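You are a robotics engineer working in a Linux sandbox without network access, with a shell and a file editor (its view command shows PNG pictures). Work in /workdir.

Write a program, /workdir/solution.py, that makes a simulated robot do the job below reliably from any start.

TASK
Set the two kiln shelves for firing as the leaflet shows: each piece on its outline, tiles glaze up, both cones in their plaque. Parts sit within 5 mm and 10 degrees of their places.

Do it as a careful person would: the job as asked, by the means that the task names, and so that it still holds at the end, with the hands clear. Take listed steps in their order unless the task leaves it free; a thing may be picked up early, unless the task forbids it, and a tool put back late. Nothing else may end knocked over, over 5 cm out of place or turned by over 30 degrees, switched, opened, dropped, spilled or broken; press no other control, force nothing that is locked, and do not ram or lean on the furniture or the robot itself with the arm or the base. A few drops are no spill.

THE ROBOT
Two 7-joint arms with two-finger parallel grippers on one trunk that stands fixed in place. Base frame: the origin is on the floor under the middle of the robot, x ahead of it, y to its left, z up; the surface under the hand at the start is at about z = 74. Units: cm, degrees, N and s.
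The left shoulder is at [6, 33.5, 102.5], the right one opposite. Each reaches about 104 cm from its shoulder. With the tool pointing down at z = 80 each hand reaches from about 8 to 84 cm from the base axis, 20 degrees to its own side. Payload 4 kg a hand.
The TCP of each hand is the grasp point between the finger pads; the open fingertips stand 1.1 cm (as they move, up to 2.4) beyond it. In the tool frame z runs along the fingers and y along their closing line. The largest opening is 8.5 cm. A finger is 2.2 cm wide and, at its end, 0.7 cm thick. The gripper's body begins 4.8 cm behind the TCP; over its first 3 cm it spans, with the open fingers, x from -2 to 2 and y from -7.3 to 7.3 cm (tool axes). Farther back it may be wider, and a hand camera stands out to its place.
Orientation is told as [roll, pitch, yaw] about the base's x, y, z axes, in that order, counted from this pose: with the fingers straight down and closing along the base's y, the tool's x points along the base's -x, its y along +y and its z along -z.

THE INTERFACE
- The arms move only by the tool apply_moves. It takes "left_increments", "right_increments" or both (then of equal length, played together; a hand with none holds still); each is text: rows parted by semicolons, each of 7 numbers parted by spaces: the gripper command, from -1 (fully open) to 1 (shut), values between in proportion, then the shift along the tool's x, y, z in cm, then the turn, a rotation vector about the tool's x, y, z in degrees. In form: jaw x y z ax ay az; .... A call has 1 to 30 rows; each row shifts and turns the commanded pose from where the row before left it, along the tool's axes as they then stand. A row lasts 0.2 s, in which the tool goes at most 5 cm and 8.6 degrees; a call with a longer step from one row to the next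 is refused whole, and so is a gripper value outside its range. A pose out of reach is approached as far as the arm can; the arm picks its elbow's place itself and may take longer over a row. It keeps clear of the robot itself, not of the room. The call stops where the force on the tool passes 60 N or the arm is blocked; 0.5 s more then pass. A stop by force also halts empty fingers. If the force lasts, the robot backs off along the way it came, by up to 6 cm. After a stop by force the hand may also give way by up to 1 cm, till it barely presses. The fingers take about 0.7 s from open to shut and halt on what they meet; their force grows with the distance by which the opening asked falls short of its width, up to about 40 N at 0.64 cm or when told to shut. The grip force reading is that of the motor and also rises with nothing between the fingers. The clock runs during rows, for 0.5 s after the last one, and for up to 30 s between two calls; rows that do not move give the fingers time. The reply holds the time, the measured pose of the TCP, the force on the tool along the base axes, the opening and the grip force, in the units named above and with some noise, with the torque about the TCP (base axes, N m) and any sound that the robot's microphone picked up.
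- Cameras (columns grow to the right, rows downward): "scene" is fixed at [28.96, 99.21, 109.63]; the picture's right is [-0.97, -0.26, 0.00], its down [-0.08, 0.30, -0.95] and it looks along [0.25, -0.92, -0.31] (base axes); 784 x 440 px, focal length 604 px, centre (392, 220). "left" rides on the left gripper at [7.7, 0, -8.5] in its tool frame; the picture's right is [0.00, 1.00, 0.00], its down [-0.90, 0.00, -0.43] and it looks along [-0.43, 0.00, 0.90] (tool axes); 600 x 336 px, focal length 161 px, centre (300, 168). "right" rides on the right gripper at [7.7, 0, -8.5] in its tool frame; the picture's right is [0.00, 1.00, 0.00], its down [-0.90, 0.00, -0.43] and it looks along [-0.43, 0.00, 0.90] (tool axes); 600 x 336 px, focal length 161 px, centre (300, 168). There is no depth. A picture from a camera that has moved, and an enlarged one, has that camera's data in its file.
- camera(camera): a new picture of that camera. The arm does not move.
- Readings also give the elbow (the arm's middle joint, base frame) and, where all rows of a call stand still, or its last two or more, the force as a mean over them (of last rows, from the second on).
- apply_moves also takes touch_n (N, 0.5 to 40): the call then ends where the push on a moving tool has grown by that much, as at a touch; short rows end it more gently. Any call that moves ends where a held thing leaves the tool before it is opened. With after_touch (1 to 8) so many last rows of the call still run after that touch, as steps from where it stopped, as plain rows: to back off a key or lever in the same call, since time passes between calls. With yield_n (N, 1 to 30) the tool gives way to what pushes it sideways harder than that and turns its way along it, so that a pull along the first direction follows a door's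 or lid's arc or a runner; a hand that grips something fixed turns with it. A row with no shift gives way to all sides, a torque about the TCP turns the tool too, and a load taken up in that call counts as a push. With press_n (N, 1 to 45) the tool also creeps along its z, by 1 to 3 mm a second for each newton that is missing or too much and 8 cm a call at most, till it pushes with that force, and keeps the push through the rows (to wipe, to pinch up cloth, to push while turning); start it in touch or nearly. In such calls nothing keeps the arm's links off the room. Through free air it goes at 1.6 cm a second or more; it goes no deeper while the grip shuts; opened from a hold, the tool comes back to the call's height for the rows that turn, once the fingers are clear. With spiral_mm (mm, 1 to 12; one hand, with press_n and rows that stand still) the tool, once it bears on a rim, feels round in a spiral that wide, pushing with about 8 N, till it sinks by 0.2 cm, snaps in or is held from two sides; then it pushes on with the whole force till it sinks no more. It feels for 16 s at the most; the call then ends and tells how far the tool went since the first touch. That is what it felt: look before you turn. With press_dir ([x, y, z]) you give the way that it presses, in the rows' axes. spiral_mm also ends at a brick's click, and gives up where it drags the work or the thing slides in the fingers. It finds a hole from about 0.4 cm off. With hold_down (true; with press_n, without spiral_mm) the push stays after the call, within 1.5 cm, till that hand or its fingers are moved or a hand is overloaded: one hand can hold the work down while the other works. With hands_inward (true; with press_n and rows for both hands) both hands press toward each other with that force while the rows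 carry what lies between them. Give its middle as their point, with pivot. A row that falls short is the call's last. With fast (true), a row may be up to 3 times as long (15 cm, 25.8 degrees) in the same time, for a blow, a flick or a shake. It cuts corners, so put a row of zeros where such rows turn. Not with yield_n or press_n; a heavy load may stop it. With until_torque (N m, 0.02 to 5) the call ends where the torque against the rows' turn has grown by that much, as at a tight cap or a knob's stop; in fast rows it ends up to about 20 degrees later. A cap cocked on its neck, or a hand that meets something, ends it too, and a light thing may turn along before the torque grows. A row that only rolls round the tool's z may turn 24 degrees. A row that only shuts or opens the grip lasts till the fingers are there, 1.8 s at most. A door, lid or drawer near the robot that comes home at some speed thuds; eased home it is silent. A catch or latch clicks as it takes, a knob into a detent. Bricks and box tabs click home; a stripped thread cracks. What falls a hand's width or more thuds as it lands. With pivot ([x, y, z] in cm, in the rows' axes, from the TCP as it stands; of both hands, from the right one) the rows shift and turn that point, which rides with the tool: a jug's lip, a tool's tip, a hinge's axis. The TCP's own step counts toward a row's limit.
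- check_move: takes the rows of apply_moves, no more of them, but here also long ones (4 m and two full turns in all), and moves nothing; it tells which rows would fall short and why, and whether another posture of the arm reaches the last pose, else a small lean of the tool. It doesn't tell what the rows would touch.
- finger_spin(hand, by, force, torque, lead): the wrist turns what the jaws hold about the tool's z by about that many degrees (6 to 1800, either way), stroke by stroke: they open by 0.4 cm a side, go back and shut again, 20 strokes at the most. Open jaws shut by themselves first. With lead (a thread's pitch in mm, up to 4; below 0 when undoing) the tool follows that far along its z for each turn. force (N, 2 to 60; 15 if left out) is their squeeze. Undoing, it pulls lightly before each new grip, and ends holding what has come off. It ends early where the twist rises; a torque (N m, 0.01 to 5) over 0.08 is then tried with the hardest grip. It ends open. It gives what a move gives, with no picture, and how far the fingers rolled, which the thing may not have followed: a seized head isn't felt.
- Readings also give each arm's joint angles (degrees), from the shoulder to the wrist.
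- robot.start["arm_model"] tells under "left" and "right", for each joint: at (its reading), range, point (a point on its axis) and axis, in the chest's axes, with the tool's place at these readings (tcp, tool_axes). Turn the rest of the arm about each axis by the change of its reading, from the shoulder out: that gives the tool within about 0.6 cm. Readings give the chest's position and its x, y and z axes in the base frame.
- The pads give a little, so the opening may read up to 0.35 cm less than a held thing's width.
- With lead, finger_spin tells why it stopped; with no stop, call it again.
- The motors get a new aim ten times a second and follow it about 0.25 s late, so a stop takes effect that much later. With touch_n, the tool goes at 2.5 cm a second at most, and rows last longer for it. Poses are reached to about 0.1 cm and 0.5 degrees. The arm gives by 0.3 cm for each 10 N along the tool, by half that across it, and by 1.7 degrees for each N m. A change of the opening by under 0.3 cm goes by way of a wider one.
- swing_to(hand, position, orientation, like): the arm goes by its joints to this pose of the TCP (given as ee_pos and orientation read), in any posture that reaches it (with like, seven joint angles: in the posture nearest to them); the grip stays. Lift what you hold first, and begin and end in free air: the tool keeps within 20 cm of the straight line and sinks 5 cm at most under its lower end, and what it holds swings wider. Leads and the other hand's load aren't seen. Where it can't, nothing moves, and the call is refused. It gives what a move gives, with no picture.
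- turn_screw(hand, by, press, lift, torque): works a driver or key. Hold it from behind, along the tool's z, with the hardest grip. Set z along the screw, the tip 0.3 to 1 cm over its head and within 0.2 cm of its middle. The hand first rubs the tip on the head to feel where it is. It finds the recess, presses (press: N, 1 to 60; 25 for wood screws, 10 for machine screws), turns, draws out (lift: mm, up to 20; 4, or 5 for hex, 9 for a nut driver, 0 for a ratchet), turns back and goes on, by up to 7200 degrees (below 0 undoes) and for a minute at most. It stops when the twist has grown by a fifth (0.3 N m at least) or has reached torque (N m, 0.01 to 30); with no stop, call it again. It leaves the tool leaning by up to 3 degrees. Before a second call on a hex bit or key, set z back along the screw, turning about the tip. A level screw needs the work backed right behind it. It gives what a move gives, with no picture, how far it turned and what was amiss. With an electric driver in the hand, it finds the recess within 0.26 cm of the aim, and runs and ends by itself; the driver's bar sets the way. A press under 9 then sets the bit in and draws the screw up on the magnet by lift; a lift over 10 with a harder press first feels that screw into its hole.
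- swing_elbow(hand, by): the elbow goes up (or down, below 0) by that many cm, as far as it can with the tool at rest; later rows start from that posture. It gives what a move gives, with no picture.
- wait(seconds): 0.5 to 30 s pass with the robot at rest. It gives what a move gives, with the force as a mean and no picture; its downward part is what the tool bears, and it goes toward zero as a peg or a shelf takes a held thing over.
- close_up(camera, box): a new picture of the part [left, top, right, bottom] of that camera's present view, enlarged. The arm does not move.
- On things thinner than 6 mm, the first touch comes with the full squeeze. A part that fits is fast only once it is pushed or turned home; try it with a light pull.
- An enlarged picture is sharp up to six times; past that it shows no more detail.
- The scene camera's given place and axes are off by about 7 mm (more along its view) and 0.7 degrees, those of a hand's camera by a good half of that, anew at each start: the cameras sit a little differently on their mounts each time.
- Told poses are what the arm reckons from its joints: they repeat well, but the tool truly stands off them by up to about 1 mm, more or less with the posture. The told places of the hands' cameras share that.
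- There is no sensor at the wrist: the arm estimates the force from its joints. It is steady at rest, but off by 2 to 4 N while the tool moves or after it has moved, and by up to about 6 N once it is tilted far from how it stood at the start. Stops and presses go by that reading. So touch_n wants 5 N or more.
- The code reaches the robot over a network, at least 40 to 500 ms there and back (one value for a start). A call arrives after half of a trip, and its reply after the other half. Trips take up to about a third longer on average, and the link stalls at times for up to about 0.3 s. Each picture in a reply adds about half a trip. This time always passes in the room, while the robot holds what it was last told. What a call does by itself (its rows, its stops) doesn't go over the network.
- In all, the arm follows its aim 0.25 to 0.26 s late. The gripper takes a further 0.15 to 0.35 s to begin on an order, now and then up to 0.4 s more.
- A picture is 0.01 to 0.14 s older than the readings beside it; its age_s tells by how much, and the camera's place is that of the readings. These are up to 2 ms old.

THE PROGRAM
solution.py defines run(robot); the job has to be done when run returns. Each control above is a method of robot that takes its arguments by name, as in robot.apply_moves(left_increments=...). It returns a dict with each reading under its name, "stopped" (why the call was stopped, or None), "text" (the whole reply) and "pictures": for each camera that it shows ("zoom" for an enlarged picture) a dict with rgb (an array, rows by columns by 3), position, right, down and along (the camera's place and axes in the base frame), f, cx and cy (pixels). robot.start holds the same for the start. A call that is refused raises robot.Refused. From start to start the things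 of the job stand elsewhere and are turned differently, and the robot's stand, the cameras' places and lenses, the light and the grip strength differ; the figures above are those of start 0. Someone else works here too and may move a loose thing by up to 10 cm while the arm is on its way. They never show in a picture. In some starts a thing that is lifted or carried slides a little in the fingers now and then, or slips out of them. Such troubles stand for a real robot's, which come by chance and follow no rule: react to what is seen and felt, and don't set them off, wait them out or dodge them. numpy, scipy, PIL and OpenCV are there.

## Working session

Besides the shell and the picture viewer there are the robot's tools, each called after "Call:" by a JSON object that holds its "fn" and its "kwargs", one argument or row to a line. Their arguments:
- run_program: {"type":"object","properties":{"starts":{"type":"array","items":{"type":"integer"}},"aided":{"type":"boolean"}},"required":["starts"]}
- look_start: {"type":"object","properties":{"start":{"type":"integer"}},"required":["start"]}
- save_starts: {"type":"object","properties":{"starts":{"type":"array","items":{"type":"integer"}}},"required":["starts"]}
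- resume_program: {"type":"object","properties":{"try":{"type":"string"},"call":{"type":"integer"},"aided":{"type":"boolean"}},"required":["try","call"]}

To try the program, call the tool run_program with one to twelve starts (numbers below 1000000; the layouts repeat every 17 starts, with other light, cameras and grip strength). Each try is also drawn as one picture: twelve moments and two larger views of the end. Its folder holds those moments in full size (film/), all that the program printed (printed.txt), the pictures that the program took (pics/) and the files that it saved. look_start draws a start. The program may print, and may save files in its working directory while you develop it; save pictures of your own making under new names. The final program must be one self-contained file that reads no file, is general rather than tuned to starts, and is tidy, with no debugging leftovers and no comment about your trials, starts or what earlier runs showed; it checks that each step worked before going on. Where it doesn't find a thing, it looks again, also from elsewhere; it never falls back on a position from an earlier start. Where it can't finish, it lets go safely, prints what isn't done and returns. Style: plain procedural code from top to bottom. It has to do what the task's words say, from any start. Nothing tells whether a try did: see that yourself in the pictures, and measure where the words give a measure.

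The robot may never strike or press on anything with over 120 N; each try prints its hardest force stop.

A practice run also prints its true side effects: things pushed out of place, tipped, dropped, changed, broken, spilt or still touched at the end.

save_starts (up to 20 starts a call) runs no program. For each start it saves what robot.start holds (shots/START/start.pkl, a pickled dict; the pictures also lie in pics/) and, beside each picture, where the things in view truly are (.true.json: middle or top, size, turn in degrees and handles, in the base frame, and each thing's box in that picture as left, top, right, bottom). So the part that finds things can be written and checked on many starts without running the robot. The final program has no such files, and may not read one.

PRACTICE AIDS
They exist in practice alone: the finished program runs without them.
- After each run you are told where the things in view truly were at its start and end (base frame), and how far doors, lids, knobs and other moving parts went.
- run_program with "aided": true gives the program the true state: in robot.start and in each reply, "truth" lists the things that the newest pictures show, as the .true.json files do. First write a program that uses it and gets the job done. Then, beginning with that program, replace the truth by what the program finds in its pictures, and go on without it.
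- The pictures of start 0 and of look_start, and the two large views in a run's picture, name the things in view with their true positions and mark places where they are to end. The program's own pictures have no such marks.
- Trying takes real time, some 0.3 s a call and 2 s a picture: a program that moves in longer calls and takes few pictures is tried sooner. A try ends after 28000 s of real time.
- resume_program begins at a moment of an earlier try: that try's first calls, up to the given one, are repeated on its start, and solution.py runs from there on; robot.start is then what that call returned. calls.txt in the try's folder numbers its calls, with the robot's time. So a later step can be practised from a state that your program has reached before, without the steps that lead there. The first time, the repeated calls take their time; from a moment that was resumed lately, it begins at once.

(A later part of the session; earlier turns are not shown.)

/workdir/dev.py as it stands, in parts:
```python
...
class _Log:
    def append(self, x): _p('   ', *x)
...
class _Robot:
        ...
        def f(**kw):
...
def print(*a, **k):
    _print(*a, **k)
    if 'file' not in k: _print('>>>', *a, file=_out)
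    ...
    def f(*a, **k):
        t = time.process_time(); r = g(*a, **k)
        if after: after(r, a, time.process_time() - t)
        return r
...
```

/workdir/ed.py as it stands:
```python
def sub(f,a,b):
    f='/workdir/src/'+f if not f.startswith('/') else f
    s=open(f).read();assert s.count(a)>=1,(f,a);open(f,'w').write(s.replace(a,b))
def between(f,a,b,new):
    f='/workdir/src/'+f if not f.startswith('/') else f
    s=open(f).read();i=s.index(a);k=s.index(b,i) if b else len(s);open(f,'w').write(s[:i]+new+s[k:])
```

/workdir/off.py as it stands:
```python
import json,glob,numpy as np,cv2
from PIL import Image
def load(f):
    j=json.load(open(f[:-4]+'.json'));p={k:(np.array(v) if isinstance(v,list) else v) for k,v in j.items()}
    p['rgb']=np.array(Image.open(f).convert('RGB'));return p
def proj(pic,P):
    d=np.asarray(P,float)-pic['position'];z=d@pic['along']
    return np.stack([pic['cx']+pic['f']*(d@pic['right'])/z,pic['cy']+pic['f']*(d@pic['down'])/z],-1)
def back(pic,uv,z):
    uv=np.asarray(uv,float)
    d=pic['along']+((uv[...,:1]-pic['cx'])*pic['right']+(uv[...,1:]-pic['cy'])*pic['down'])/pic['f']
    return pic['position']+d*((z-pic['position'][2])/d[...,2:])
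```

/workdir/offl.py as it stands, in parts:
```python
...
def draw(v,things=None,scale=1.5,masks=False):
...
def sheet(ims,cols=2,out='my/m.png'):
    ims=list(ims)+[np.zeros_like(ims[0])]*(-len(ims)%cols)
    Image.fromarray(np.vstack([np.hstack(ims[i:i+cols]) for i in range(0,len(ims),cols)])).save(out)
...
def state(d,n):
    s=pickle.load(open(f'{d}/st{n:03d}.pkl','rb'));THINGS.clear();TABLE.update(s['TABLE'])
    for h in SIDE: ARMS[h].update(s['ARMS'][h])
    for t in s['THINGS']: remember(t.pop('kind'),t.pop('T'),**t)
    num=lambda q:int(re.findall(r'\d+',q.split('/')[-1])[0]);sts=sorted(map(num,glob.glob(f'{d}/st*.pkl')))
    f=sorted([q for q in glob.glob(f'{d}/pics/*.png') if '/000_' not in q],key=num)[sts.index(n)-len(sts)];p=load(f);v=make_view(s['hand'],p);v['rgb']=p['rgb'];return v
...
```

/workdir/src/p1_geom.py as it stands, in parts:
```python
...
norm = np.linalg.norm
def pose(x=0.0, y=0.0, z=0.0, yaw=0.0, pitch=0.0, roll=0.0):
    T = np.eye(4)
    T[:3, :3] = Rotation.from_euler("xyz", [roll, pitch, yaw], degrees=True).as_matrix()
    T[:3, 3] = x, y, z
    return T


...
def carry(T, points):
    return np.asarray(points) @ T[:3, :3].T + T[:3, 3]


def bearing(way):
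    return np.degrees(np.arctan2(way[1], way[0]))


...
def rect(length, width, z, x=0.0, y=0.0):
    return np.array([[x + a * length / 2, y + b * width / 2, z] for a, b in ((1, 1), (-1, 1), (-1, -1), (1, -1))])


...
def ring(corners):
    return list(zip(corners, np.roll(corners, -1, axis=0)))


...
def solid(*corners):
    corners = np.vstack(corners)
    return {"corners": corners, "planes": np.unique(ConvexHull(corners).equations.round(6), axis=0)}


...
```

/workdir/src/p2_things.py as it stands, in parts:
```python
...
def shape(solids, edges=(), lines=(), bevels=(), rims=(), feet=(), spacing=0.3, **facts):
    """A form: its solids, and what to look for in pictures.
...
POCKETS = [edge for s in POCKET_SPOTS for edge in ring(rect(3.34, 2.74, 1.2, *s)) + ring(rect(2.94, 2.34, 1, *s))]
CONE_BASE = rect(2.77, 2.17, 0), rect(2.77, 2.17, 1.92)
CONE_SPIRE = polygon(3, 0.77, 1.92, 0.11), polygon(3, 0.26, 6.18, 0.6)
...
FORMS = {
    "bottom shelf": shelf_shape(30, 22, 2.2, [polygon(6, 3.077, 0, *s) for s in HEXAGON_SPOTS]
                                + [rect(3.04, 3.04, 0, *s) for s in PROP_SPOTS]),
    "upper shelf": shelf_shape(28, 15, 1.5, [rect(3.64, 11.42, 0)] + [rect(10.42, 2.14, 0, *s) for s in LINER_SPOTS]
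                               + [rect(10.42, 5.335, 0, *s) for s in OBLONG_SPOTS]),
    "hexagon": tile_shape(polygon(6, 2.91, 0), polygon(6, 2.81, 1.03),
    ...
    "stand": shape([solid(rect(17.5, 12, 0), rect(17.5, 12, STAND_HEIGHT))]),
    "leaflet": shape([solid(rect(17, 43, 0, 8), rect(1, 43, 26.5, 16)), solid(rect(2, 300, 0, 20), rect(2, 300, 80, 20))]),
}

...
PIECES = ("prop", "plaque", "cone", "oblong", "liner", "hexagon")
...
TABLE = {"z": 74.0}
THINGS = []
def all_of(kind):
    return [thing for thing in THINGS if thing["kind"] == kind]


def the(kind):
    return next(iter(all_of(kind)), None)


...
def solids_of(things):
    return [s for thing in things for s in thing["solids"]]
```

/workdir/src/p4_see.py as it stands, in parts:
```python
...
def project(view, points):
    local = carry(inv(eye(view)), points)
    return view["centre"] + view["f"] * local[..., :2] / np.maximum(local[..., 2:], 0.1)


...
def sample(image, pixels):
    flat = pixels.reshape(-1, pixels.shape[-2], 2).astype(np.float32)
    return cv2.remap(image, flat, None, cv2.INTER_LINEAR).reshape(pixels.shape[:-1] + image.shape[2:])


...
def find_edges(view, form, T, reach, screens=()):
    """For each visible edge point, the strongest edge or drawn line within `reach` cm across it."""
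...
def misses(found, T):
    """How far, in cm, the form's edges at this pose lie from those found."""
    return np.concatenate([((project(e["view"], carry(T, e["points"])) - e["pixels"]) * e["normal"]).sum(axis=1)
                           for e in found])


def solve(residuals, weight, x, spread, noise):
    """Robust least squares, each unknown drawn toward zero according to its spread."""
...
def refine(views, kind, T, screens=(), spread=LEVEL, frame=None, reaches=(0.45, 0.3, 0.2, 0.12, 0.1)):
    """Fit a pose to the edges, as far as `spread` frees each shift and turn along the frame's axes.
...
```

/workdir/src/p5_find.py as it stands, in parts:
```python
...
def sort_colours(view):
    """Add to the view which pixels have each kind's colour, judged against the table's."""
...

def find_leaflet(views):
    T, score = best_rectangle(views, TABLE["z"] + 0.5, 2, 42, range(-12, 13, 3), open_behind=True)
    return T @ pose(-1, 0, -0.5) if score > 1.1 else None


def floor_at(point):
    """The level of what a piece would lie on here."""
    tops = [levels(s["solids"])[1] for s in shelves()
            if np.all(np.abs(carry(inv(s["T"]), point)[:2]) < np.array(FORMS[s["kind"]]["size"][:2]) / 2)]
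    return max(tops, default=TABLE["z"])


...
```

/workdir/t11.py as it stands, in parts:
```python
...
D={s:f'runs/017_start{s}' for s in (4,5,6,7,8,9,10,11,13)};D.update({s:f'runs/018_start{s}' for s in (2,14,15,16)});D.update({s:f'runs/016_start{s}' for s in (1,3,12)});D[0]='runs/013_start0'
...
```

```bash
cd /workdir && cat src/p8_shelf.py src/p9_run.py dev.py x1.py offl.py t11.py lg.sh
```

```text
# ---------------------------------------------------------------- the upper shelf, pressed between both hands

STANDOFF = 0.7
SQUEEZE = 1.3
SHELF_LIFT = 3.2


def shelf_holds():
    """The ways to set parted fingers against a side of the shelf. Leaning, they reach a little under it."""
    length, width, _ = FORMS["upper shelf"]["size"]
    fingers = [(5, 0, 1.9), (5, 0, 1.2), (2.5, 0, 1.9), (2.5, 0, 1.2), *product([4], (9, -9), [1.7]), *product([2.5], (19, -19), [1.6])]
    for side, lean, camera, (gap, roll, depth) in product((0, 90, 180, 270), (12, 7, 2), (1, -1), fingers):
        edge = heading(side) * (width if side % 180 else length) / 2
        G = tool_pose(*edge, side + 90 + 90 * camera, camera * lean) @ pose(roll=roll)
        cost = (12 - lean) / 2 + (camera < 0) + 4 * (1.9 - depth) + (5 - gap) + abs(roll) / 8 + 2 * bool(side % 180)
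        yield {"side": side, "camera": camera, "gap": gap, "cost": cost,
               "G": G @ pose(-1.1 * camera, 0, depth - fingertip(gap))}


def held_at(S, hold, inward=0.0):
    return S @ moved(hold["G"], -inward * heading(hold["side"]))


def glide(A, B, rows):
    step = untwist(inv(A) @ B)
    return [A @ twist(step * s * s * (3 - 2 * s)) for s in np.arange(1, rows + 1) / rows]


def shelf_stops(start, goal):
    high = goal[2, 3] + SHELF_LIFT
    return [start, moved(start, (high - start[2, 3]) * UP), moved(goal, SHELF_LIFT * UP), goal]


def arm_line(hand, T):
    wrist, elbow = raised_elbow(hand, T)
    joints = [shoulder(hand), elbow, wrist, T[:3, 3] - 12 * T[:3, 2]]
    return np.vstack([np.linspace(a, b, 10) for a, b in zip(joints, joints[1:])])


def hand_options(hand, route, things):
    """The holds with which this hand can follow the shelf along the route."""
    for hold in shelf_holds():
        poses = [held_at(S, hold) for S in route]
        cost = hold["cost"] + max(strain(hand, T) for T in poses)
        if cost < np.inf:
            spots = [*poses[::3], poses[-1], *(held_at(S, hold, -STANDOFF) for S in (route[0], route[-1]))]
            near, blockers = crowding(gaps_to([s for T in spots for s in hand_at(T, hold["gap"])], things), things)
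            if near < np.inf:
                yield {**hold, "cost": cost + near, "blockers": blockers, "arm": np.array([arm_line(hand, T) for T in poses])}


def plan_shelf(shelf, refused):
    """The cheapest goal and pair of holds by which both hands can carry the shelf onto the props, or None."""
    plans = []
    for g, goal in enumerate(seat_poses("upper shelf", 0)):
        stops = shelf_stops(shelf["T"], goal)
        route = [*stops[:2], *glide(*stops[1:3], 8), goal]
        plans += [{"goal": goal, "left": a, "right": b, "cost": a["cost"] + b["cost"],
                   "blockers": a["blockers"] + b["blockers"],
                   "name": (g, a["side"], a["camera"], b["camera"])}
                  for a, b in product(*(hand_options(hand, route, others(shelf)) for hand in SIDE))
                  if abs(a["side"] - b["side"]) == 180]
    best, least = None, np.inf
    for plan in sorted(plans, key=lambda p: p["cost"]):
        if plan["cost"] >= least:
            break
        between = norm(plan["left"]["arm"][:, :, None] - plan["right"]["arm"][:, None], axis=3).min()
        cost = plan["cost"] + 2 * max(0, 18 - between) + 10 * refused.count(plan["name"])
        if between > 11 and cost < least and distances(*(hand_at(plan[h]["G"], plan[h]["gap"]) for h in SIDE)).min() > 2:
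            sites = [held_at(S, plan[hand])[:3, 3] for S in (shelf["T"], plan["goal"]) for hand in SIDE]
            best, least = {**plan, "sites": sites, "between": between}, cost
    return best


def go_both(robot, goals, rows=5):
    return play(robot, {hand: glide(ARMS[hand]["aim"], T, rows) + [T] for hand, T in goals.items()})


def shelf_paths(stops):
    """Both hands' rows for taking what is between them through these poses."""
    path = [S for A, B in zip(stops, stops[1:]) for S in glide(A, B, int(np.clip(apart(A, B) @ [0.7, 0.2], 8, 45)))]
    return {hand: [S @ inv(stops[0]) @ arm["aim"] for S in path] for hand, arm in ARMS.items()}


def see_shelf(robot, shelf):
    """Look at the shelf with both hands. Tells whether it is about where it was thought to be."""
    views = [look(robot, hand) for hand in SIDE]
    T, share = refine_widely(views, "upper shelf", shelf["T"], (1, 1, 0.5, 2, 2, 3))
    LOG.append(("see shelf", untwist(inv(shelf["T"]) @ T).round(2), round(share, 2)))
    if share > 0.5:
        set_pose(shelf, T)
    return share > 0.5


def move_shelf(robot, shelf, aim):
    """Take the held shelf to that pose. Tells whether the arms got there."""
    held = inv(ARMS["left"]["aim"]) @ shelf["T"]
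    arrived = play(robot, shelf_paths([shelf["T"], aim]))
    set_pose(shelf, ARMS["left"]["aim"] @ held)
    return arrived


def open_hands(robot, plan, shelf):
    """Ease the pressure on both sides alike, so that the shelf stays put, then step away and up."""
    go_both(robot, {hand: arm["at"] for hand, arm in ARMS.items()})
    go_both(robot, {hand: moved(arm["aim"], STANDOFF * shelf["T"][:3, :3] @ heading(plan[hand]["side"]))
                    for hand, arm in ARMS.items()})
    go_both(robot, {hand: moved(arm["aim"], HOVER * UP) for hand, arm in ARMS.items()})


def reach_shelf(robot, shelf, plan):
    """Bring both hands over their holds. Tells whether the shelf and the room round it are still as planned."""
    before = shelf["T"]
    for hand in SIDE:
        park(robot, hand)
    for hand in sorted(SIDE, key=lambda h: -held_at(before, plan[h])[0, 3]):
        lift_elbow(robot, hand)
        if not travel(robot, hand, moved(held_at(before, plan[hand], -STANDOFF), (HOVER + 1) * UP), plan[hand]["gap"]):
            return False
    for hand in SIDE:
        study(look(robot, hand))
    shelf["lost"] = not see_shelf(robot, shelf)
    beside = [s for hand in SIDE for s in hand_at(held_at(shelf["T"], plan[hand], -STANDOFF), plan[hand]["gap"])]
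    return not any(s["lost"] for s in shelves()) and gaps_to(beside, others(shelf)).min() > 0.15


def press_shelf(robot, shelf, plan):
    """Lower both hands beside the shelf and press on it. Tells whether it is held and the arms can carry it."""
    for hand in SIDE:
        beside = held_at(shelf["T"], plan[hand], -STANDOFF)
        over = moved(beside, HOVER * UP)
        if not go(robot, hand, over, over, beside, beside, touch_n=10):
            return False
    go_both(robot, {hand: held_at(shelf["T"], plan[hand], SQUEEZE) for hand in SIDE}, 8)
    pressure = np.mean([ARMS[hand]["force"] @ shelf["T"][:3, :3] @ heading(plan[hand]["side"]) for hand in SIDE])
    paths = shelf_paths(shelf_stops(shelf["T"], plan["goal"]))
    report = robot.check_move(**{hand + "_increments": rows_text(hand, path[::-3][::-1]) for hand, path in paths.items()})
    LOG.append(("pressure", pressure, report["text"]))
    return pressure > 10 and "every row is in reach" in report["text"]


def carry_shelf(robot, shelf, plan):
    """Carry the held shelf onto the props, looking at it on the way. If it does not follow, take it back."""
    stops = shelf_stops(shelf["T"], plan["goal"])
    for k, aim in enumerate([stops[1], stops[2], moved(stops[3], UP)]):
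        if not (move_shelf(robot, shelf, aim) and see_shelf(robot, shelf) and np.all(apart(shelf["T"], aim) < (1.5, 8))):
            for back in stops[k::-1]:
                move_shelf(robot, shelf, back)
            return
    move_shelf(robot, shelf, moved(stops[3], -0.3 * UP))
    set_pose(shelf, stops[3])


def set_upper_shelf(robot):
    """Get the upper shelf onto the props. Tells whether it sits right."""
    shelf, refused = the("upper shelf"), []
    for _ in range(10):
        plan = shelves_in_place(robot) and plan_shelf(shelf, refused)
        if not plan:
            return False
        if plan["blockers"]:
            refused += [] if clear_way(robot, plan) else [plan["name"]]
            continue
        if reach_shelf(robot, shelf, plan):
            if press_shelf(robot, shelf, plan):
                carry_shelf(robot, shelf, plan)
            open_hands(robot, plan, shelf)
            shelf["lost"] = not see_shelf(robot, shelf)
            if not shelf["lost"] and sits(shelf, 0, 0.3, 2):
                set_pose(shelf, pose(*shelf["T"][:2, 3], plan["goal"][2, 3], bearing(shelf["T"][:, 0])))
                shelf["seat"] = 0
                return True
        refused.append(plan["name"])
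    return False


# ---------------------------------------------------------------- the job

def load_shelf(robot, name, steps):
    """Seat the kinds of pieces step by step, until a last look finds them all in place."""
    kinds, shifts = [kind for step in steps for kind in step], [8, -8, 0, 8]
    for _ in range(4 * len(seats_of(kinds)) + 20):
        if not shelves_in_place(robot):
            break
        step = next((step for step in steps if empty_seats(step)), None)
        if not step:
            inspect(robot, the(name), kinds)
            if not empty_seats(kinds):
                return True
        elif not fill_next(robot, step):
            if not shifts:
                break
            search(robot, step, shifts.pop(0))
    return False


def run(robot):
    take_readings(robot.start)
    for hand, arm in ARMS.items():
        arm["aim"] = arm["at"]
        arm["first view"] = make_view(hand, robot.start["pictures"][hand])
    done = (survey(robot) and load_shelf(robot, "bottom shelf", [["hexagon"], ["prop"]]) and set_upper_shelf(robot)
            and load_shelf(robot, "upper shelf", [["plaque"], ["liner", "oblong"], ["cone"]]))
    for hand in SIDE:
        park(robot, hand)
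    missing = ", ".join(kind for kind, _ in empty_seats(SEATS))
    print("Both shelves are set." if done else f"Not done. Not in place: {missing}.")


# ================= development wrapper
import pickle, time, traceback, copy
_out = open('log.txt', 'w')
def _p(*a):
    print(*a, file=_out); _out.flush()
class _Log:
    def append(self, x): _p('   ', *x)
LOG = _Log()
_N = [0]
class _Robot:
    def __init__(s, r): s.r = r; s.start = r.start; s.Refused = r.Refused
    def __getattr__(s, k):
        def f(**kw):
            _N[0] += 1
            if _N[0] > 900: raise SystemExit('call cap')
            if k in ('camera', 'close_up'):
                pickle.dump(dict(ARMS={h: {q: v for q, v in a.items() if q != 'first view'} for h, a in ARMS.items()}, TABLE=TABLE, hand=kw['camera'],
                                 THINGS=[{q: v for q, v in t.items() if q not in ('solids', 'bulk')} for t in THINGS]), open('st%03d.pkl' % _N[0], 'wb'))
            r = getattr(s.r, k)(**kw)
            extra = [l for l in r['text'].split('\n') if not l.startswith(('left_', 'right_', 'chest', 'clock')) and 'allow' not in l] if k not in ('camera', 'close_up') else ''
            hs = [h for h in SIDE if h + '_increments' in kw and k == 'apply_moves']
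            _p(_N[0], k, kw.get('camera', ''), r.get('clock', ''), *['%s n%d %s %s gap %.2f F%s j%s' % (h, kw[h + '_increments'].count(';') + 1, r[h + '_ee_pos'], r[h + '_orientation'], r[h + '_finger_gap'], r[h + '_contact_force'], [round(q) for q in r[h + '_joint angles']]) for h in hs], r['stopped'] or '', extra or '')
            if r.get('truth'): pickle.dump(r['truth'], open('tr%03d.pkl' % _N[0], 'wb'))
            return r
        return f
_print = print
def print(*a, **k):
    _print(*a, **k)
    if 'file' not in k: _print('>>>', *a, file=_out)
def _show():
    _p('THINGS', '; '.join('%s %s %d%s%s' % (t['kind'], t['T'][:3, 3].round(1), bearing(t['T'][:, 0]), ' LOST' * bool(t['lost']), '' if t['seat'] is None else ' s%d' % t['seat']) for t in THINGS))
def _trace(name, after=None):
    g = globals()[name]
    def f(*a, **k):
        t = time.process_time(); r = g(*a, **k)
        if after: after(r, a, time.process_time() - t)
        return r
    globals()[name] = f
_trace('best_plan', lambda r, a, t: _p('  plan %.2fs' % t, a[0][0]['kind'], len(a[0]), r and (r['hand'], r['piece']['T'][:3, 3].round(1).tolist(), tool_numbers(r['grip']['G']).round(1).tolist(), r['opening'], r['goal'][:3, 3].round(1).tolist(), round(r['cost'], 1), [b['kind'] for b in r['blockers']])))
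_trace('survey', lambda r, a, t: (_show(), _p('mounts', [untwist(m['mount']).round(2) for m in ARMS.values()], TABLE)))
_trace('plan_shelf', lambda r, a, t: _p('  shelf plan %.2fs' % t, r and (r['name'], round(r['cost'], 1), round(r['between'], 1), [(r[h]['side'], r[h]['gap'], tool_numbers(r[h]['G']).round(1).tolist(), [b['kind'] for b in r[h]['blockers']]) for h in SIDE])))
_trace('plan_rake', lambda r, a, t: _p('  rake plan %.2fs' % t, r and (r['hand'], tool_numbers(r['start']).round(1).tolist(), r['pull'].round(1).tolist(), round(r['cost'], 1), [b['kind'] for b in r['blockers']])))
_trace('load_shelf', lambda r, a, t: _show())
_run = run
def run(robot):
    t = time.time()
    try: _run(_Robot(robot))
    finally:
        _show(); _p('real', time.time() - t, 'cpu', time.process_time())
def _resume(robot, folder, n):
    s = pickle.load(open(f'/workdir/runs/{folder}/st{n:03d}.pkl', 'rb')); TABLE.update(s['TABLE'])
    for h in SIDE:
        ARMS[h].update(s['ARMS'][h]); ARMS[h]['first view'] = {'hand': h, 'f': s.get('f', {}).get(h, 161), 'centre': np.array([299.5, 167.5]), 'image': np.zeros((336, 600, 3))}
    for t in s['THINGS']: remember(t.pop('kind'), t.pop('T'), **t)
def _run(robot):
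    take_readings(robot.start)
    for hand, arm in ARMS.items():
        arm["aim"] = arm["at"]
        arm["first view"] = make_view(hand, robot.start["pictures"][hand])
    ok = survey(robot)
    for hand, s in SIDE.items():
        take_turn(robot, hand)
        for y, f in ((45, -35), (15, 0)):
            travel(robot, hand, tool_pose(62, s * y, 94, s * f, 50)); look(robot, hand)
    print(ok, [(k, len(all_of(k))) for k in PIECES])
import re,glob,json,pickle,sys,time
exec(''.join(open(f).read() for f in sorted(glob.glob('/workdir/src/p*.py'))))
from off import load
from PIL import Image
np.set_printoptions(suppress=True,linewidth=200)
def fview(f,hand=None,gap=8.5,pic=None):
    p=pic or load(f);hand=hand or ('left' if 'left' in f else 'right')
    T=np.eye(4);T[:3]=np.c_[Rotation.from_matrix(np.c_[p['right'],p['down'],p['along']]).as_matrix(),p['position']]
    for h,a in ARMS.items(): a['at']=T@inv(CAMERA) if h==hand else pose(0,SIDE[h]*200,200);a['gap']=gap
    v=make_view(hand,p);v['rgb']=p['rgb'];return v
COL={'hexagon':(255,120,200),'prop':(255,255,0),'cone':(255,128,0),'plaque':(160,40,20),'liner':(140,60,255),'oblong':(0,220,0)}
def draw(v,things=None,scale=1.5,masks=False):
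    im=(v['rgb'] if 'rgb' in v else v['image'].astype(np.uint8)).copy()
    if masks:
        im//=3
        im[v['colours']['table']]=(40,40,90);im[v['colours']['pale']]=(200,200,200)
        for k,c in COL.items(): im[v['colours'][k]]=c
    im=cv2.resize(im,None,fx=scale,fy=scale,interpolation=cv2.INTER_NEAREST if masks else cv2.INTER_CUBIC)
    for t in (THINGS if things is None else things):
        f=FORMS[t['kind']];T=t['T']
        P=carry(T,f['points']) if len(f['points']) else carry(T,dots(ring(f['solids'][0]['corners'][:4]),0.5)[0])
        if len(f['points']): P=P[~hidden(eye(v)[:3,3],P,placed(T,f['solids']),-0.02)]
        P=P[in_sight(v,P)]
        for p in project(v,P): cv2.circle(im,tuple((((p+.5)*scale-.5)*16).astype(int)),10,(0,255,255) if t.get('lost') else (255,0,0),-1,cv2.LINE_AA,4)
    return im
def sheet(ims,cols=2,out='my/m.png'):
    ims=list(ims)+[np.zeros_like(ims[0])]*(-len(ims)%cols)
    Image.fromarray(np.vstack([np.hstack(ims[i:i+cols]) for i in range(0,len(ims),cols)])).save(out)
def show():
    for t in THINGS: print(t['kind'],t['T'][:3,3].round(1),round(bearing(t['T'][:,0])),'LOST' if t.get('lost') else '',end='; ')
    print()
def state(d,n):
    s=pickle.load(open(f'{d}/st{n:03d}.pkl','rb'));THINGS.clear();TABLE.update(s['TABLE'])
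    for h in SIDE: ARMS[h].update(s['ARMS'][h])
    for t in s['THINGS']: remember(t.pop('kind'),t.pop('T'),**t)
    num=lambda q:int(re.findall(r'\d+',q.split('/')[-1])[0]);sts=sorted(map(num,glob.glob(f'{d}/st*.pkl')))
    f=sorted([q for q in glob.glob(f'{d}/pics/*.png') if '/000_' not in q],key=num)[sts.index(n)-len(sts)];p=load(f);v=make_view(s['hand'],p);v['rgb']=p['rgb'];return v
def crop(v,things,P,w=150,size=600,masks=False):
    k=size/w;im=draw(v,things,k,masks);u,r=(project(v,np.array(P))*k).astype(int)
    im=np.pad(im,((size,size),(size,size),(0,0)));h=size//2
    return im[r+size-h:r+size+h,u+size-h:u+size+h]
def load_pose(arm,kind):
    c=arm['load'][0]['corners'];f=FORMS[kind]['solids'][0]['corners'];k=min(len(c),len(f));c=c[:k];f=f[:k]
    R=Rotation.align_vectors(c-c.mean(0),f-f.mean(0))[0].as_matrix();Gi=np.eye(4);Gi[:3,:3]=R;Gi[:3,3]=c.mean(0)-R@f.mean(0)
    return arm['at']@Gi
def dots8(segments,spacing):
    P=[a+(b-a)*(k+1)/9 for a,b in segments for k in range(8)];W=[(b-a)/norm(b-a) for a,b in segments for k in range(8)]
    return np.array(P).reshape(-1,3),np.array(W).reshape(-1,3)
def pfit(items,fn,p0,sp,reaches=(.25,.2,.12,.1,.08),ps=(.2,.2,.03,3)):
    """items: (view,T,screens); every view gets its own small offset"""
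    global dots
    old=dots;dots=dots8
    p0=np.array(p0,float);n=len(p0);x=np.zeros(n+4*len(items))
    P=lambda y,i:items[i][1]@pose(*y[n+4*i:n+4*i+4])
    for reach in reaches:
        f=fn(*(p0+x[:n]));found=[find_edges(it[0],f,P(x,i),reach,it[2]) for i,it in enumerate(items)]
        w=np.concatenate([e['weight'] for e in found if e])
        def res(y):
            f=fn(*(p0+y[:n]));return np.concatenate([misses([{**e,'points':f['points'][e['seen']]}],P(y,i)) for i,e in enumerate(found) if e])
        x=solve(res,w,x,list(sp)+list(ps)*len(items),reach/2)
    r=res(x);print(fn.__name__,(p0+x[:n]).round(3),'med',np.median(abs(r[w>.5])).round(3),'\n',x[n:].reshape(-1,4).round(2).tolist())
    dots=old
def topview(extra=(),title='',k=4):
    im=np.full((100*k,130*k,3),255,np.uint8);px=lambda c:np.int32(np.c_[(65-c[:,1])*k,(100-c[:,0])*k])
    for t in THINGS:
        for s in t['solids']: cv2.polylines(im,[cv2.convexHull(px(s['corners']))],True,{**COL,'prop':(160,160,0)}.get(t['kind'],(0,0,0)),1,cv2.LINE_AA)
    for s in extra: cv2.polylines(im,[cv2.convexHull(px(s['corners']))],True,(0,0,255),1,cv2.LINE_AA)
    for h in SIDE: cv2.circle(im,tuple(px(shoulder(h)[None])[0]),5,(0,0,0))
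    cv2.putText(im,title,(10,25),0,.8,(0,0,0));im[-1]=0;im[:,-1]=0;return im
from offl import *
D={s:f'runs/017_start{s}' for s in (4,5,6,7,8,9,10,11,13)};D.update({s:f'runs/018_start{s}' for s in (2,14,15,16)});D.update({s:f'runs/016_start{s}' for s in (1,3,12)});D[0]='runs/013_start0'
def layout(s):
    d=D[s];sts=sorted(int(f[-7:-4]) for f in glob.glob(d+'/st???.pkl'))
    n=sts[-1] if s not in (0,1,3,12) else [k for k in sts if k>37][0]
    v=state(d,n)
    for h,a in ARMS.items(): a['aim']=a['at']=tool_pose(34,58*SIDE[h],98,0);a['missed']=[];a['load']=[];a.setdefault('joints',[0]*7)
    return v
if __name__=='__main__':
    ims=[]
    for s in range(17):
        layout(s);ims.append(topview(title=str(s),k=3)[:250])
        out=[]
        for p in [t for t in THINGS if t['kind'] in PIECES]:
            pl=best_plan([p],free_spots(p))
            if not pl: 
                r=plan_rake(p);out.append((p['kind'],p['T'][:2,3].round().tolist(),'rake' if r else 'NONE'))
        print(s,the('leaflet')['T'][:2,3].round(1),{k:len(all_of(k))-len(SEATS[k][1]) for k in PIECES if len(all_of(k))!=len(SEATS[k][1])},out)
    sheet(ims,4)
#!/bin/bash
# compact log view: lg.sh folder [from] [to]
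grep -vE '^    (prop|cone|hexagon|plaque|liner|oblong) \[' runs/$1/log.txt | sed -E 's/np\.float64//g; s/apply_moves +//; s/ j\[[^]]*\]//g' | awk -v a=${2:-0} -v b=${3:-99999} '/^[0-9]/{n=$1} n+0>=a && n+0<=b' | cut -c1-${4:-170}
```

```bash
cd /workdir && ls runs && cat > t8.py <<'E'
from offl import *
ims=[]
for s in (3,4):
    d=f'runs/019_start{s}';sts=sorted(int(f[-7:-4]) for f in glob.glob(d+'/st???.pkl'))
    print(sts)
    for n in (sts[1],sts[-3],sts[-1]):
        v=state(d,n);ims.append(draw(v,all_of('leaflet'),1.3))
sheet([ims[i] for i in (0,3,1,4,2,5)],2)
E
python3 t8.py; cat shots/0/pics/*scene.true.json 2>/dev/null | head -c 1500; ls shots/0 shots/0/pics
```

```text
002_start0
003_start0
004_start0
005_start0
006_start0
007_start0
008_start0
009_start0
011_start1
011_start2
012_start0
013_start0
014_start0
015_start0
016_start1
016_start12
016_start3
017_start10
017_start11
017_start13
017_start4
017_start5
017_start6
017_start7
017_start8
017_start9
018_start14
018_start15
018_start16
018_start2
019_start3
019_start4
[3, 5, 7, 9, 12, 14, 16, 18, 21, 23, 25, 27, 31, 33, 35, 37, 41, 43, 46, 48]
[3, 5, 7, 9, 12, 14, 16, 18, 21, 23, 25, 27, 31, 33, 35, 37, 40, 42, 45, 47]
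{"time_s": 0.0, "things": [{"name": "bottom shelf", "centre": [58.0, -14.5, 75.1], "size": [30.0, 22.0, 2.2], "yaw": -89.0, "tilt": 0, "foot_top_z": [74.0, 76.2], "box": [323, 173, 465, 232]}, {"name": "upper shelf", "centre": [49.9, 23.0, 78.2], "size": [28.0, 15.0, 1.5], "yaw": -67.0, "tilt": 0, "foot_top_z": [77.5, 79.0], "box": [333, 216, 471, 308]}, {"name": "small hexagon", "centre": [40.5, -23.6, 74.5], "size": [5.9, 5.1, 1.0], "yaw": -2.0, "tilt": 0, "foot_top_z": [74.0, 75.1], "box": [478, 189, 507, 201]}, {"name": "small hexagon", "centre": [69.3, -55.6, 74.5], "size": [5.9, 5.1, 1.0], "yaw": 91.0, "tilt": 0, "foot_top_z": [74.0, 75.1], "box": [387, 152, 407, 161]}, {"name": "small hexagon", "centre": [75.9, -27.3, 74.5], "size": [5.9, 5.1, 1.0], "yaw": -124.0, "tilt": 0, "foot_top_z": [74.0, 75.0], "box": [336, 176, 350, 187]}, {"name": "small hexagon", "centre": [45.8, -35.8, 74.5], "size": [5.9, 5.1, 1.0], "yaw": -137.0, "tilt": 0, "foot_top_z": [74.0, 75.0], "box": [463, 174, 487, 184]}, {"name": "small hexagon", "centre": [44.0, -45.9, 74.5], "size": [5.9, 5.1, 1.0], "yaw": 149.0, "tilt": 0, "foot_top_z": [74.0, 75.0], "box": [476, 165, 498, 174]}, {"name": "small hexagon", "centre": [60.3, -41.5, 74.5], "size": [5.9, 5.1, 1.0], "yaw": 56.0, "tilt": 0, "foot_top_z": [74.0, 75.0], "box": [406, 166, 429, 175]}, {"name": "small hexagon", "centre": [70.8, -46.4, 74.5], "size": [5.9, 5.1, 1.0], "yaw": 178.0, "tilt": 0, "foot_top_z": [74.0, 75.1], "box": [371, 160, 3shots/0:
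pics
start.pkl

shots/0/pics:
000_left.json
000_left.png
000_left.true.json
000_right.json
000_right.png
000_right.true.json
000_scene.json
000_scene.png
000_scene.true.json
```

View /workdir/my/m.png

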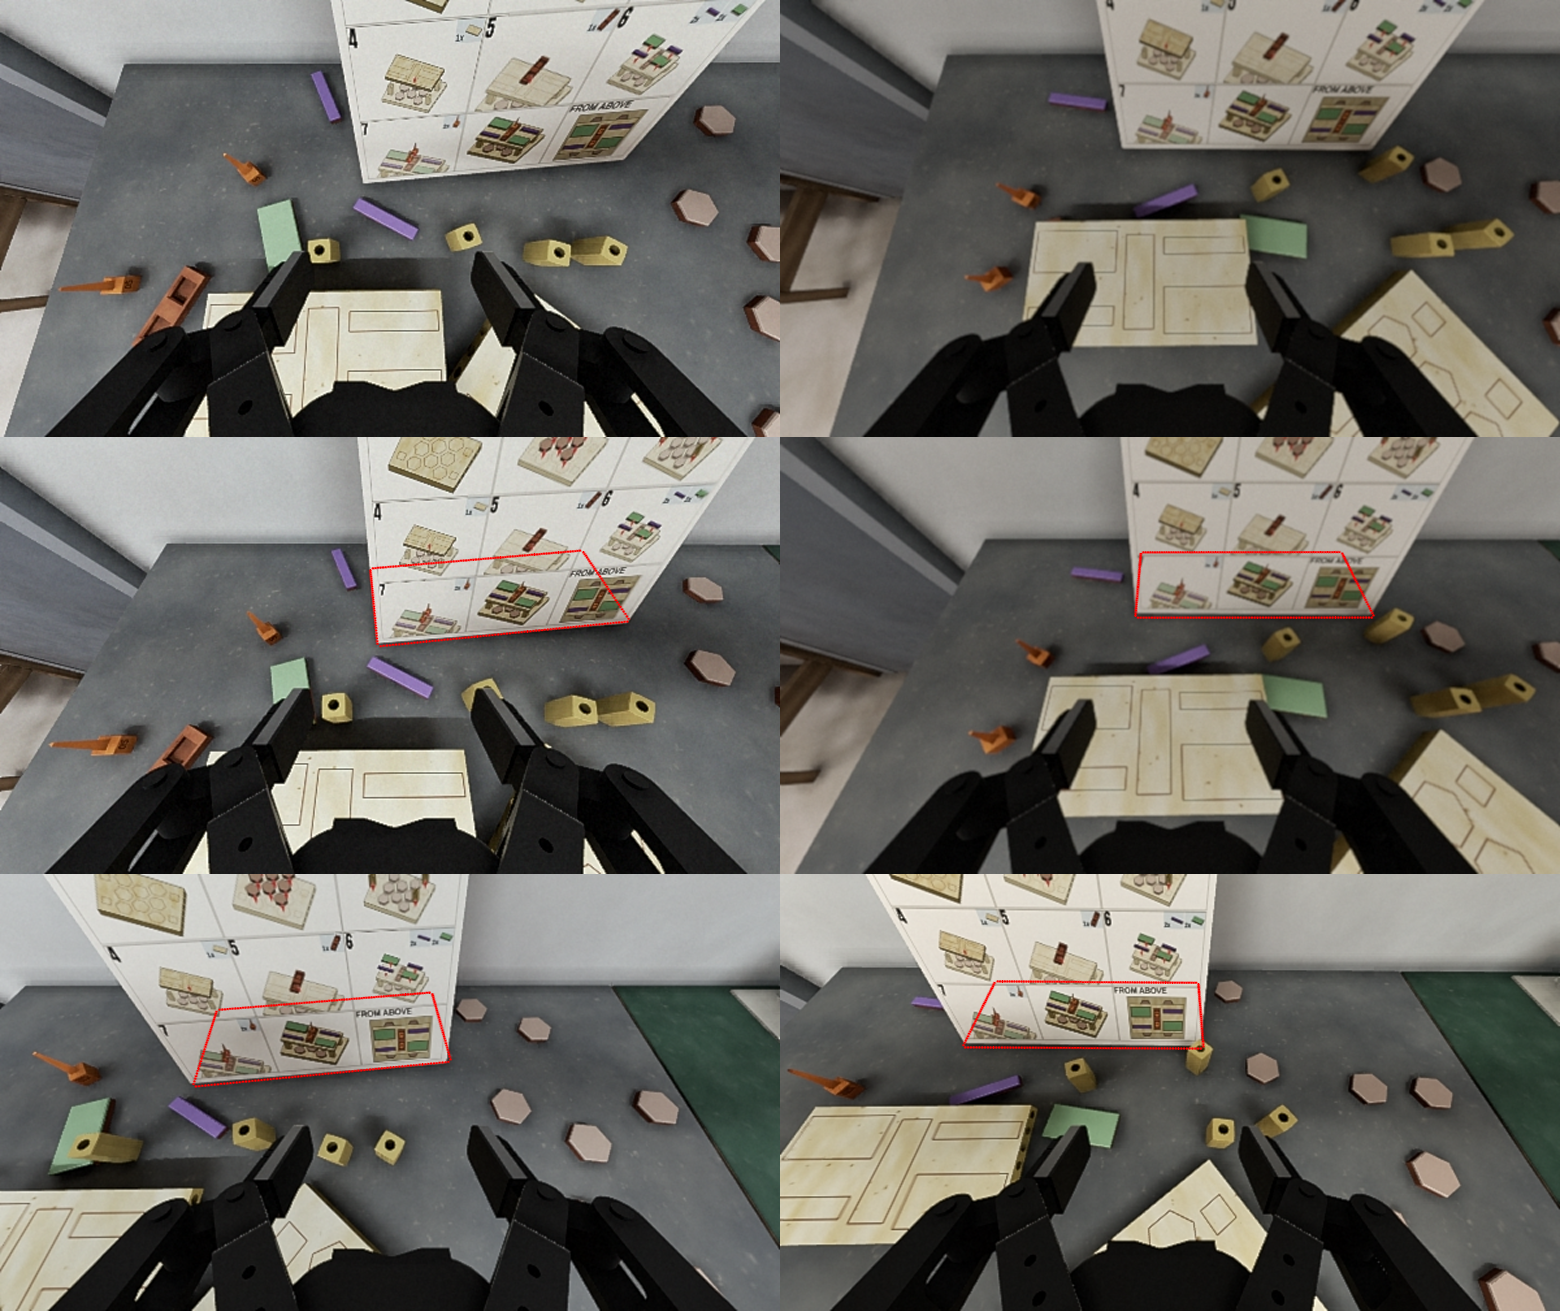

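```bash
cd /workdir && cat > t8.py <<'E'
from offl import *
def card(W,lean,z0):
    up=np.array([np.sin(np.radians(lean)),0,np.cos(np.radians(lean))])
    a,b=np.array([0,W/2,z0]),np.array([0,-W/2,z0])
    segs=[(a,b),(a+0.0*up,a+22*up),(b+22*up,b)]
    P=[p+(q-p)*(k+.5)/30 for p,q in segs for k in range(30)];Wy=[(q-p)/norm(q-p) for p,q in segs for k in range(30)]
    return {'points':np.array(P),'ways':np.array(Wy),'sort':np.array(['rim']*90),'opaque':[solid(rect(.1,.1,-5),rect(.1,.1,-4))]}
ims=[]
for s in (3,4):
    d=f'runs/019_start{s}';sts=sorted(int(f[-7:-4]) for f in glob.glob(d+'/st???.pkl'))
    vs=[state(d,n) for n in [sts[1],sts[2],sts[5],sts[6]]+sts[-4:]]
    state(d,sts[-1]);T0=the('leaflet')['T'];scr=solids_of(t for t in THINGS if t['kind'] in PIECES)
    x=np.zeros(6);p0=np.array([43,30,0.])
    P=lambda y:T0@pose(y[0],y[1],0,y[2])
    for reach in (2,1.5,1,.7,.5,.3,.3,.2):
        f=card(*(p0+x[3:]));found=[e for e in (find_edges(v,f,P(x),reach,scr) for v in vs) if e]
        w=np.concatenate([e['weight'] for e in found])
        def res(y):
            f=card(*(p0+y[3:]));return np.concatenate([misses([{**e,'points':f['points'][e['seen']]}],P(y)) for e in found])
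        x=solve(res,w,x,[2,2,5,2,10,1],reach/2)
    print(s,T0[:2,3],P(x)[:3,3].round(2),bearing(P(x)[:,0]).round(2),(p0+x[3:]).round(2),np.median(abs(res(x))))
    for v in (vs[4],vs[6]):
        im=cv2.resize(v['rgb'],None,fx=1.3,fy=1.3)
        Q=carry(P(x),card(*(p0+x[3:]))['points'])
        for xx in (100,102,104): Q=np.vstack([Q,[[xx,y,74] for y in range(-60,61,4)]])
        for p in project(v,Q): cv2.circle(im,tuple((((p+.5)*1.3-.5)*16).astype(int)),16,(255,0,0),-1,cv2.LINE_AA,4)
        ims.append(im)
sheet(ims,2)
E
python3 t8.py
```

```text
3 [78.5054781  -4.10452846] [77.96 -3.7  74.  ] 5.18 [42.13 30.25  0.37] 0.05612808992084577
4 [83.5  0. ] [83.6   0.24 74.  ] -0.5 [42.18 30.41  0.3 ] 0.03154306309915755
```

View /workdir/my/m.png

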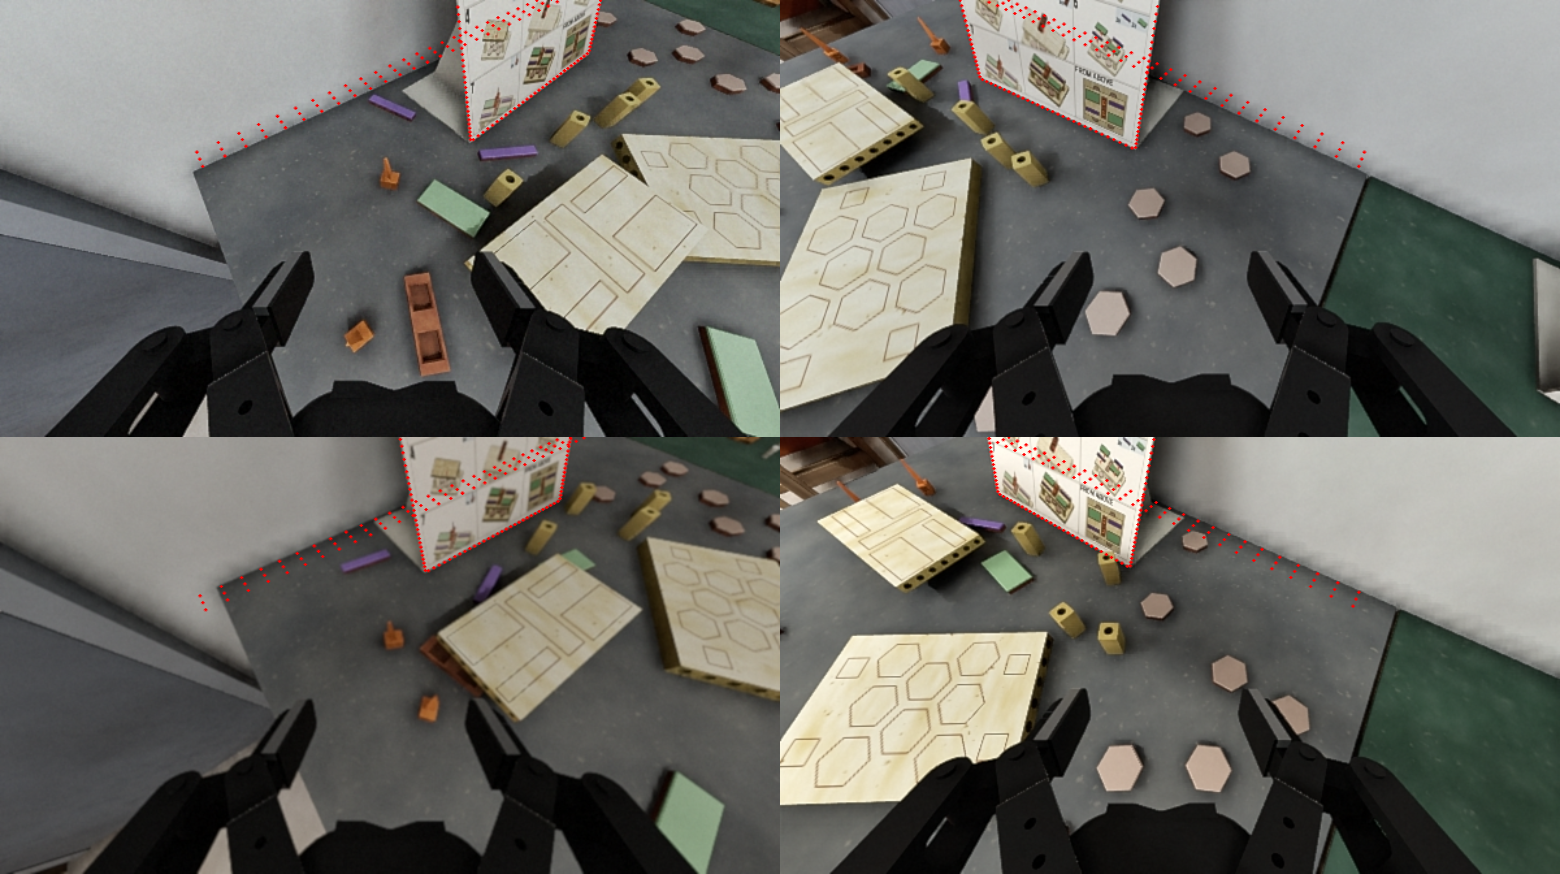

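```bash
cd /workdir && cat ed.py && python3 - <<'E'
from ed import *
sub('src/p2_things.py','''    "leaflet": shape([solid(rect(17, 43, 0, 8), rect(1, 43, 26.5, 16)), solid(rect(2, 300, 0, 20), rect(2, 300, 80, 20))]),
''','''    "leaflet": shape([solid(rect(20.4, 42.1, 0, 10.2), CARD)], rims=ring(CARD)[:3], spacing=1.5, opaque=[solid(CARD, rect(1, 40, 0, 9))],
                     inward=lambda way: np.cross(way, [-0.87, 0, 0.5])),
    "wall": shape([solid(rect(4, 300, 0, 2), rect(4, 300, 80, 2))], rims=ring(rect(4, 120, 0, 2))[1:2], spacing=1.5,
                  inward=lambda way: np.cross(way, [-1, 0, 0])),
''')
sub('src/p2_things.py','''CONE_BASE =''','''CARD = np.array([[15.2, 21.05, 26.5], [0, 21.05, 0.3], [0, -21.05, 0.3], [15.2, -21.05, 26.5]])
CONE_BASE =''')
between('src/p5_find.py','def find_leaflet','def floor_at','''def find_board(views, kind, xs, ys):
    """The pose of an upright pale board, by how its edges stand out against the table; or None."""
    form = FORMS[kind]
    turned = [(yaw, carry(pose(yaw=yaw), form["points"]), carry(pose(yaw=yaw), form["inward"](form["ways"]))) for yaw in range(-12, 13, 2)]
    spots, fits = np.array(list(product(xs, ys, [TABLE["z"]]))), []
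    lights = [np.where(view["blind"], np.nan, np.log(view["image"].mean(axis=2) + 4)) for view in views]
    for yaw, points, inward in turned:
        contrast = np.hstack([sample(light, project(view, spots[:, None] + points + inward)) - sample(light, project(view, spots[:, None] + points - inward))
                              for view, light in zip(views, lights)])
        score = np.nansum(np.clip(contrast / 0.4, -1, 1), axis=1) / len(points)
        fits.append((pose(*spots[score.argmax()], yaw), score.max()))
    return max(fits, key=lambda fit: fit[1])


''')
sub('src/p4_see.py','cv2.INTER_LINEAR).reshape','cv2.INTER_LINEAR, borderValue=np.nan).reshape')
E
grep -n "sample(" src/*.py
cat > t8.py <<'E'
from offl import *
from t11 import D
for s in range(17):
    d=D[s];sts=sorted(int(f[-7:-4]) for f in glob.glob(d+'/st???.pkl'))
    vs=[state(d,n) for n in sts[:8]];THINGS.clear()
    for v in vs: sort_colours(v)
    t=time.time();out=[]
    for kind,xs,ys in (('leaflet',range(68,95),range(-25,26)),('wall',range(88,120),[0])):
        T,sc=find_board(vs,kind,xs,ys)
        T2,sh=refine(vs,kind,T,spread=(1,kind=='leaflet',0,0,0,3),reaches=(1.2,.8,.5,.3))
        out.append((T[:2,3],round(bearing(T[:,0])),round(sc,2),T2[:2,3].round(1),round(bearing(T2[:,0]),1),round(sh,2)))
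    print(s,*out[0],'|',*out[1],round(time.time()-t,1))
E
python3 t8.py
```

```text
def sub(f,a,b):
    f='/workdir/src/'+f if not f.startswith('/') else f
    s=open(f).read();assert s.count(a)>=1,(f,a);open(f,'w').write(s.replace(a,b))
def between(f,a,b,new):
    f='/workdir/src/'+f if not f.startswith('/') else f
    s=open(f).read();i=s.index(a);k=s.index(b,i) if b else len(s);open(f,'w').write(s[:i]+new+s[k:])
src/p4_see.py:45:def sample(image, pixels):
src/p4_see.py:81:    profile = sample(view["image"], uv[:, None] + normal[:, None] * steps[:, None])
src/p5_find.py:35:        TABLE[view["hand"]] = np.median(sample(view["image"], project(view, spots)), axis=0)
src/p5_find.py:62:    votes = [sample(np.float32((2 * v["colours"]["pale"] - 1) * ~v["blind"]), project(v, grid)) for v in views]Traceback (most recent call last):
  File "<stdin>", line 2, in <module>
  File "/workdir/ed.py", line 3, in sub
    s=open(f).read();assert s.count(a)>=1,(f,a);open(f,'w').write(s.replace(a,b))
      ~~~~^^^
FileNotFoundError: [Errno 2] No such file or directory: '/workdir/src/src/p2_things.py'
Traceback (most recent call last):
  File "/workdir/t8.py", line 9, in <module>
    T,sc=find_board(vs,kind,xs,ys)
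         ^^^^^^^^^^
NameError: name 'find_board' is not defined
```

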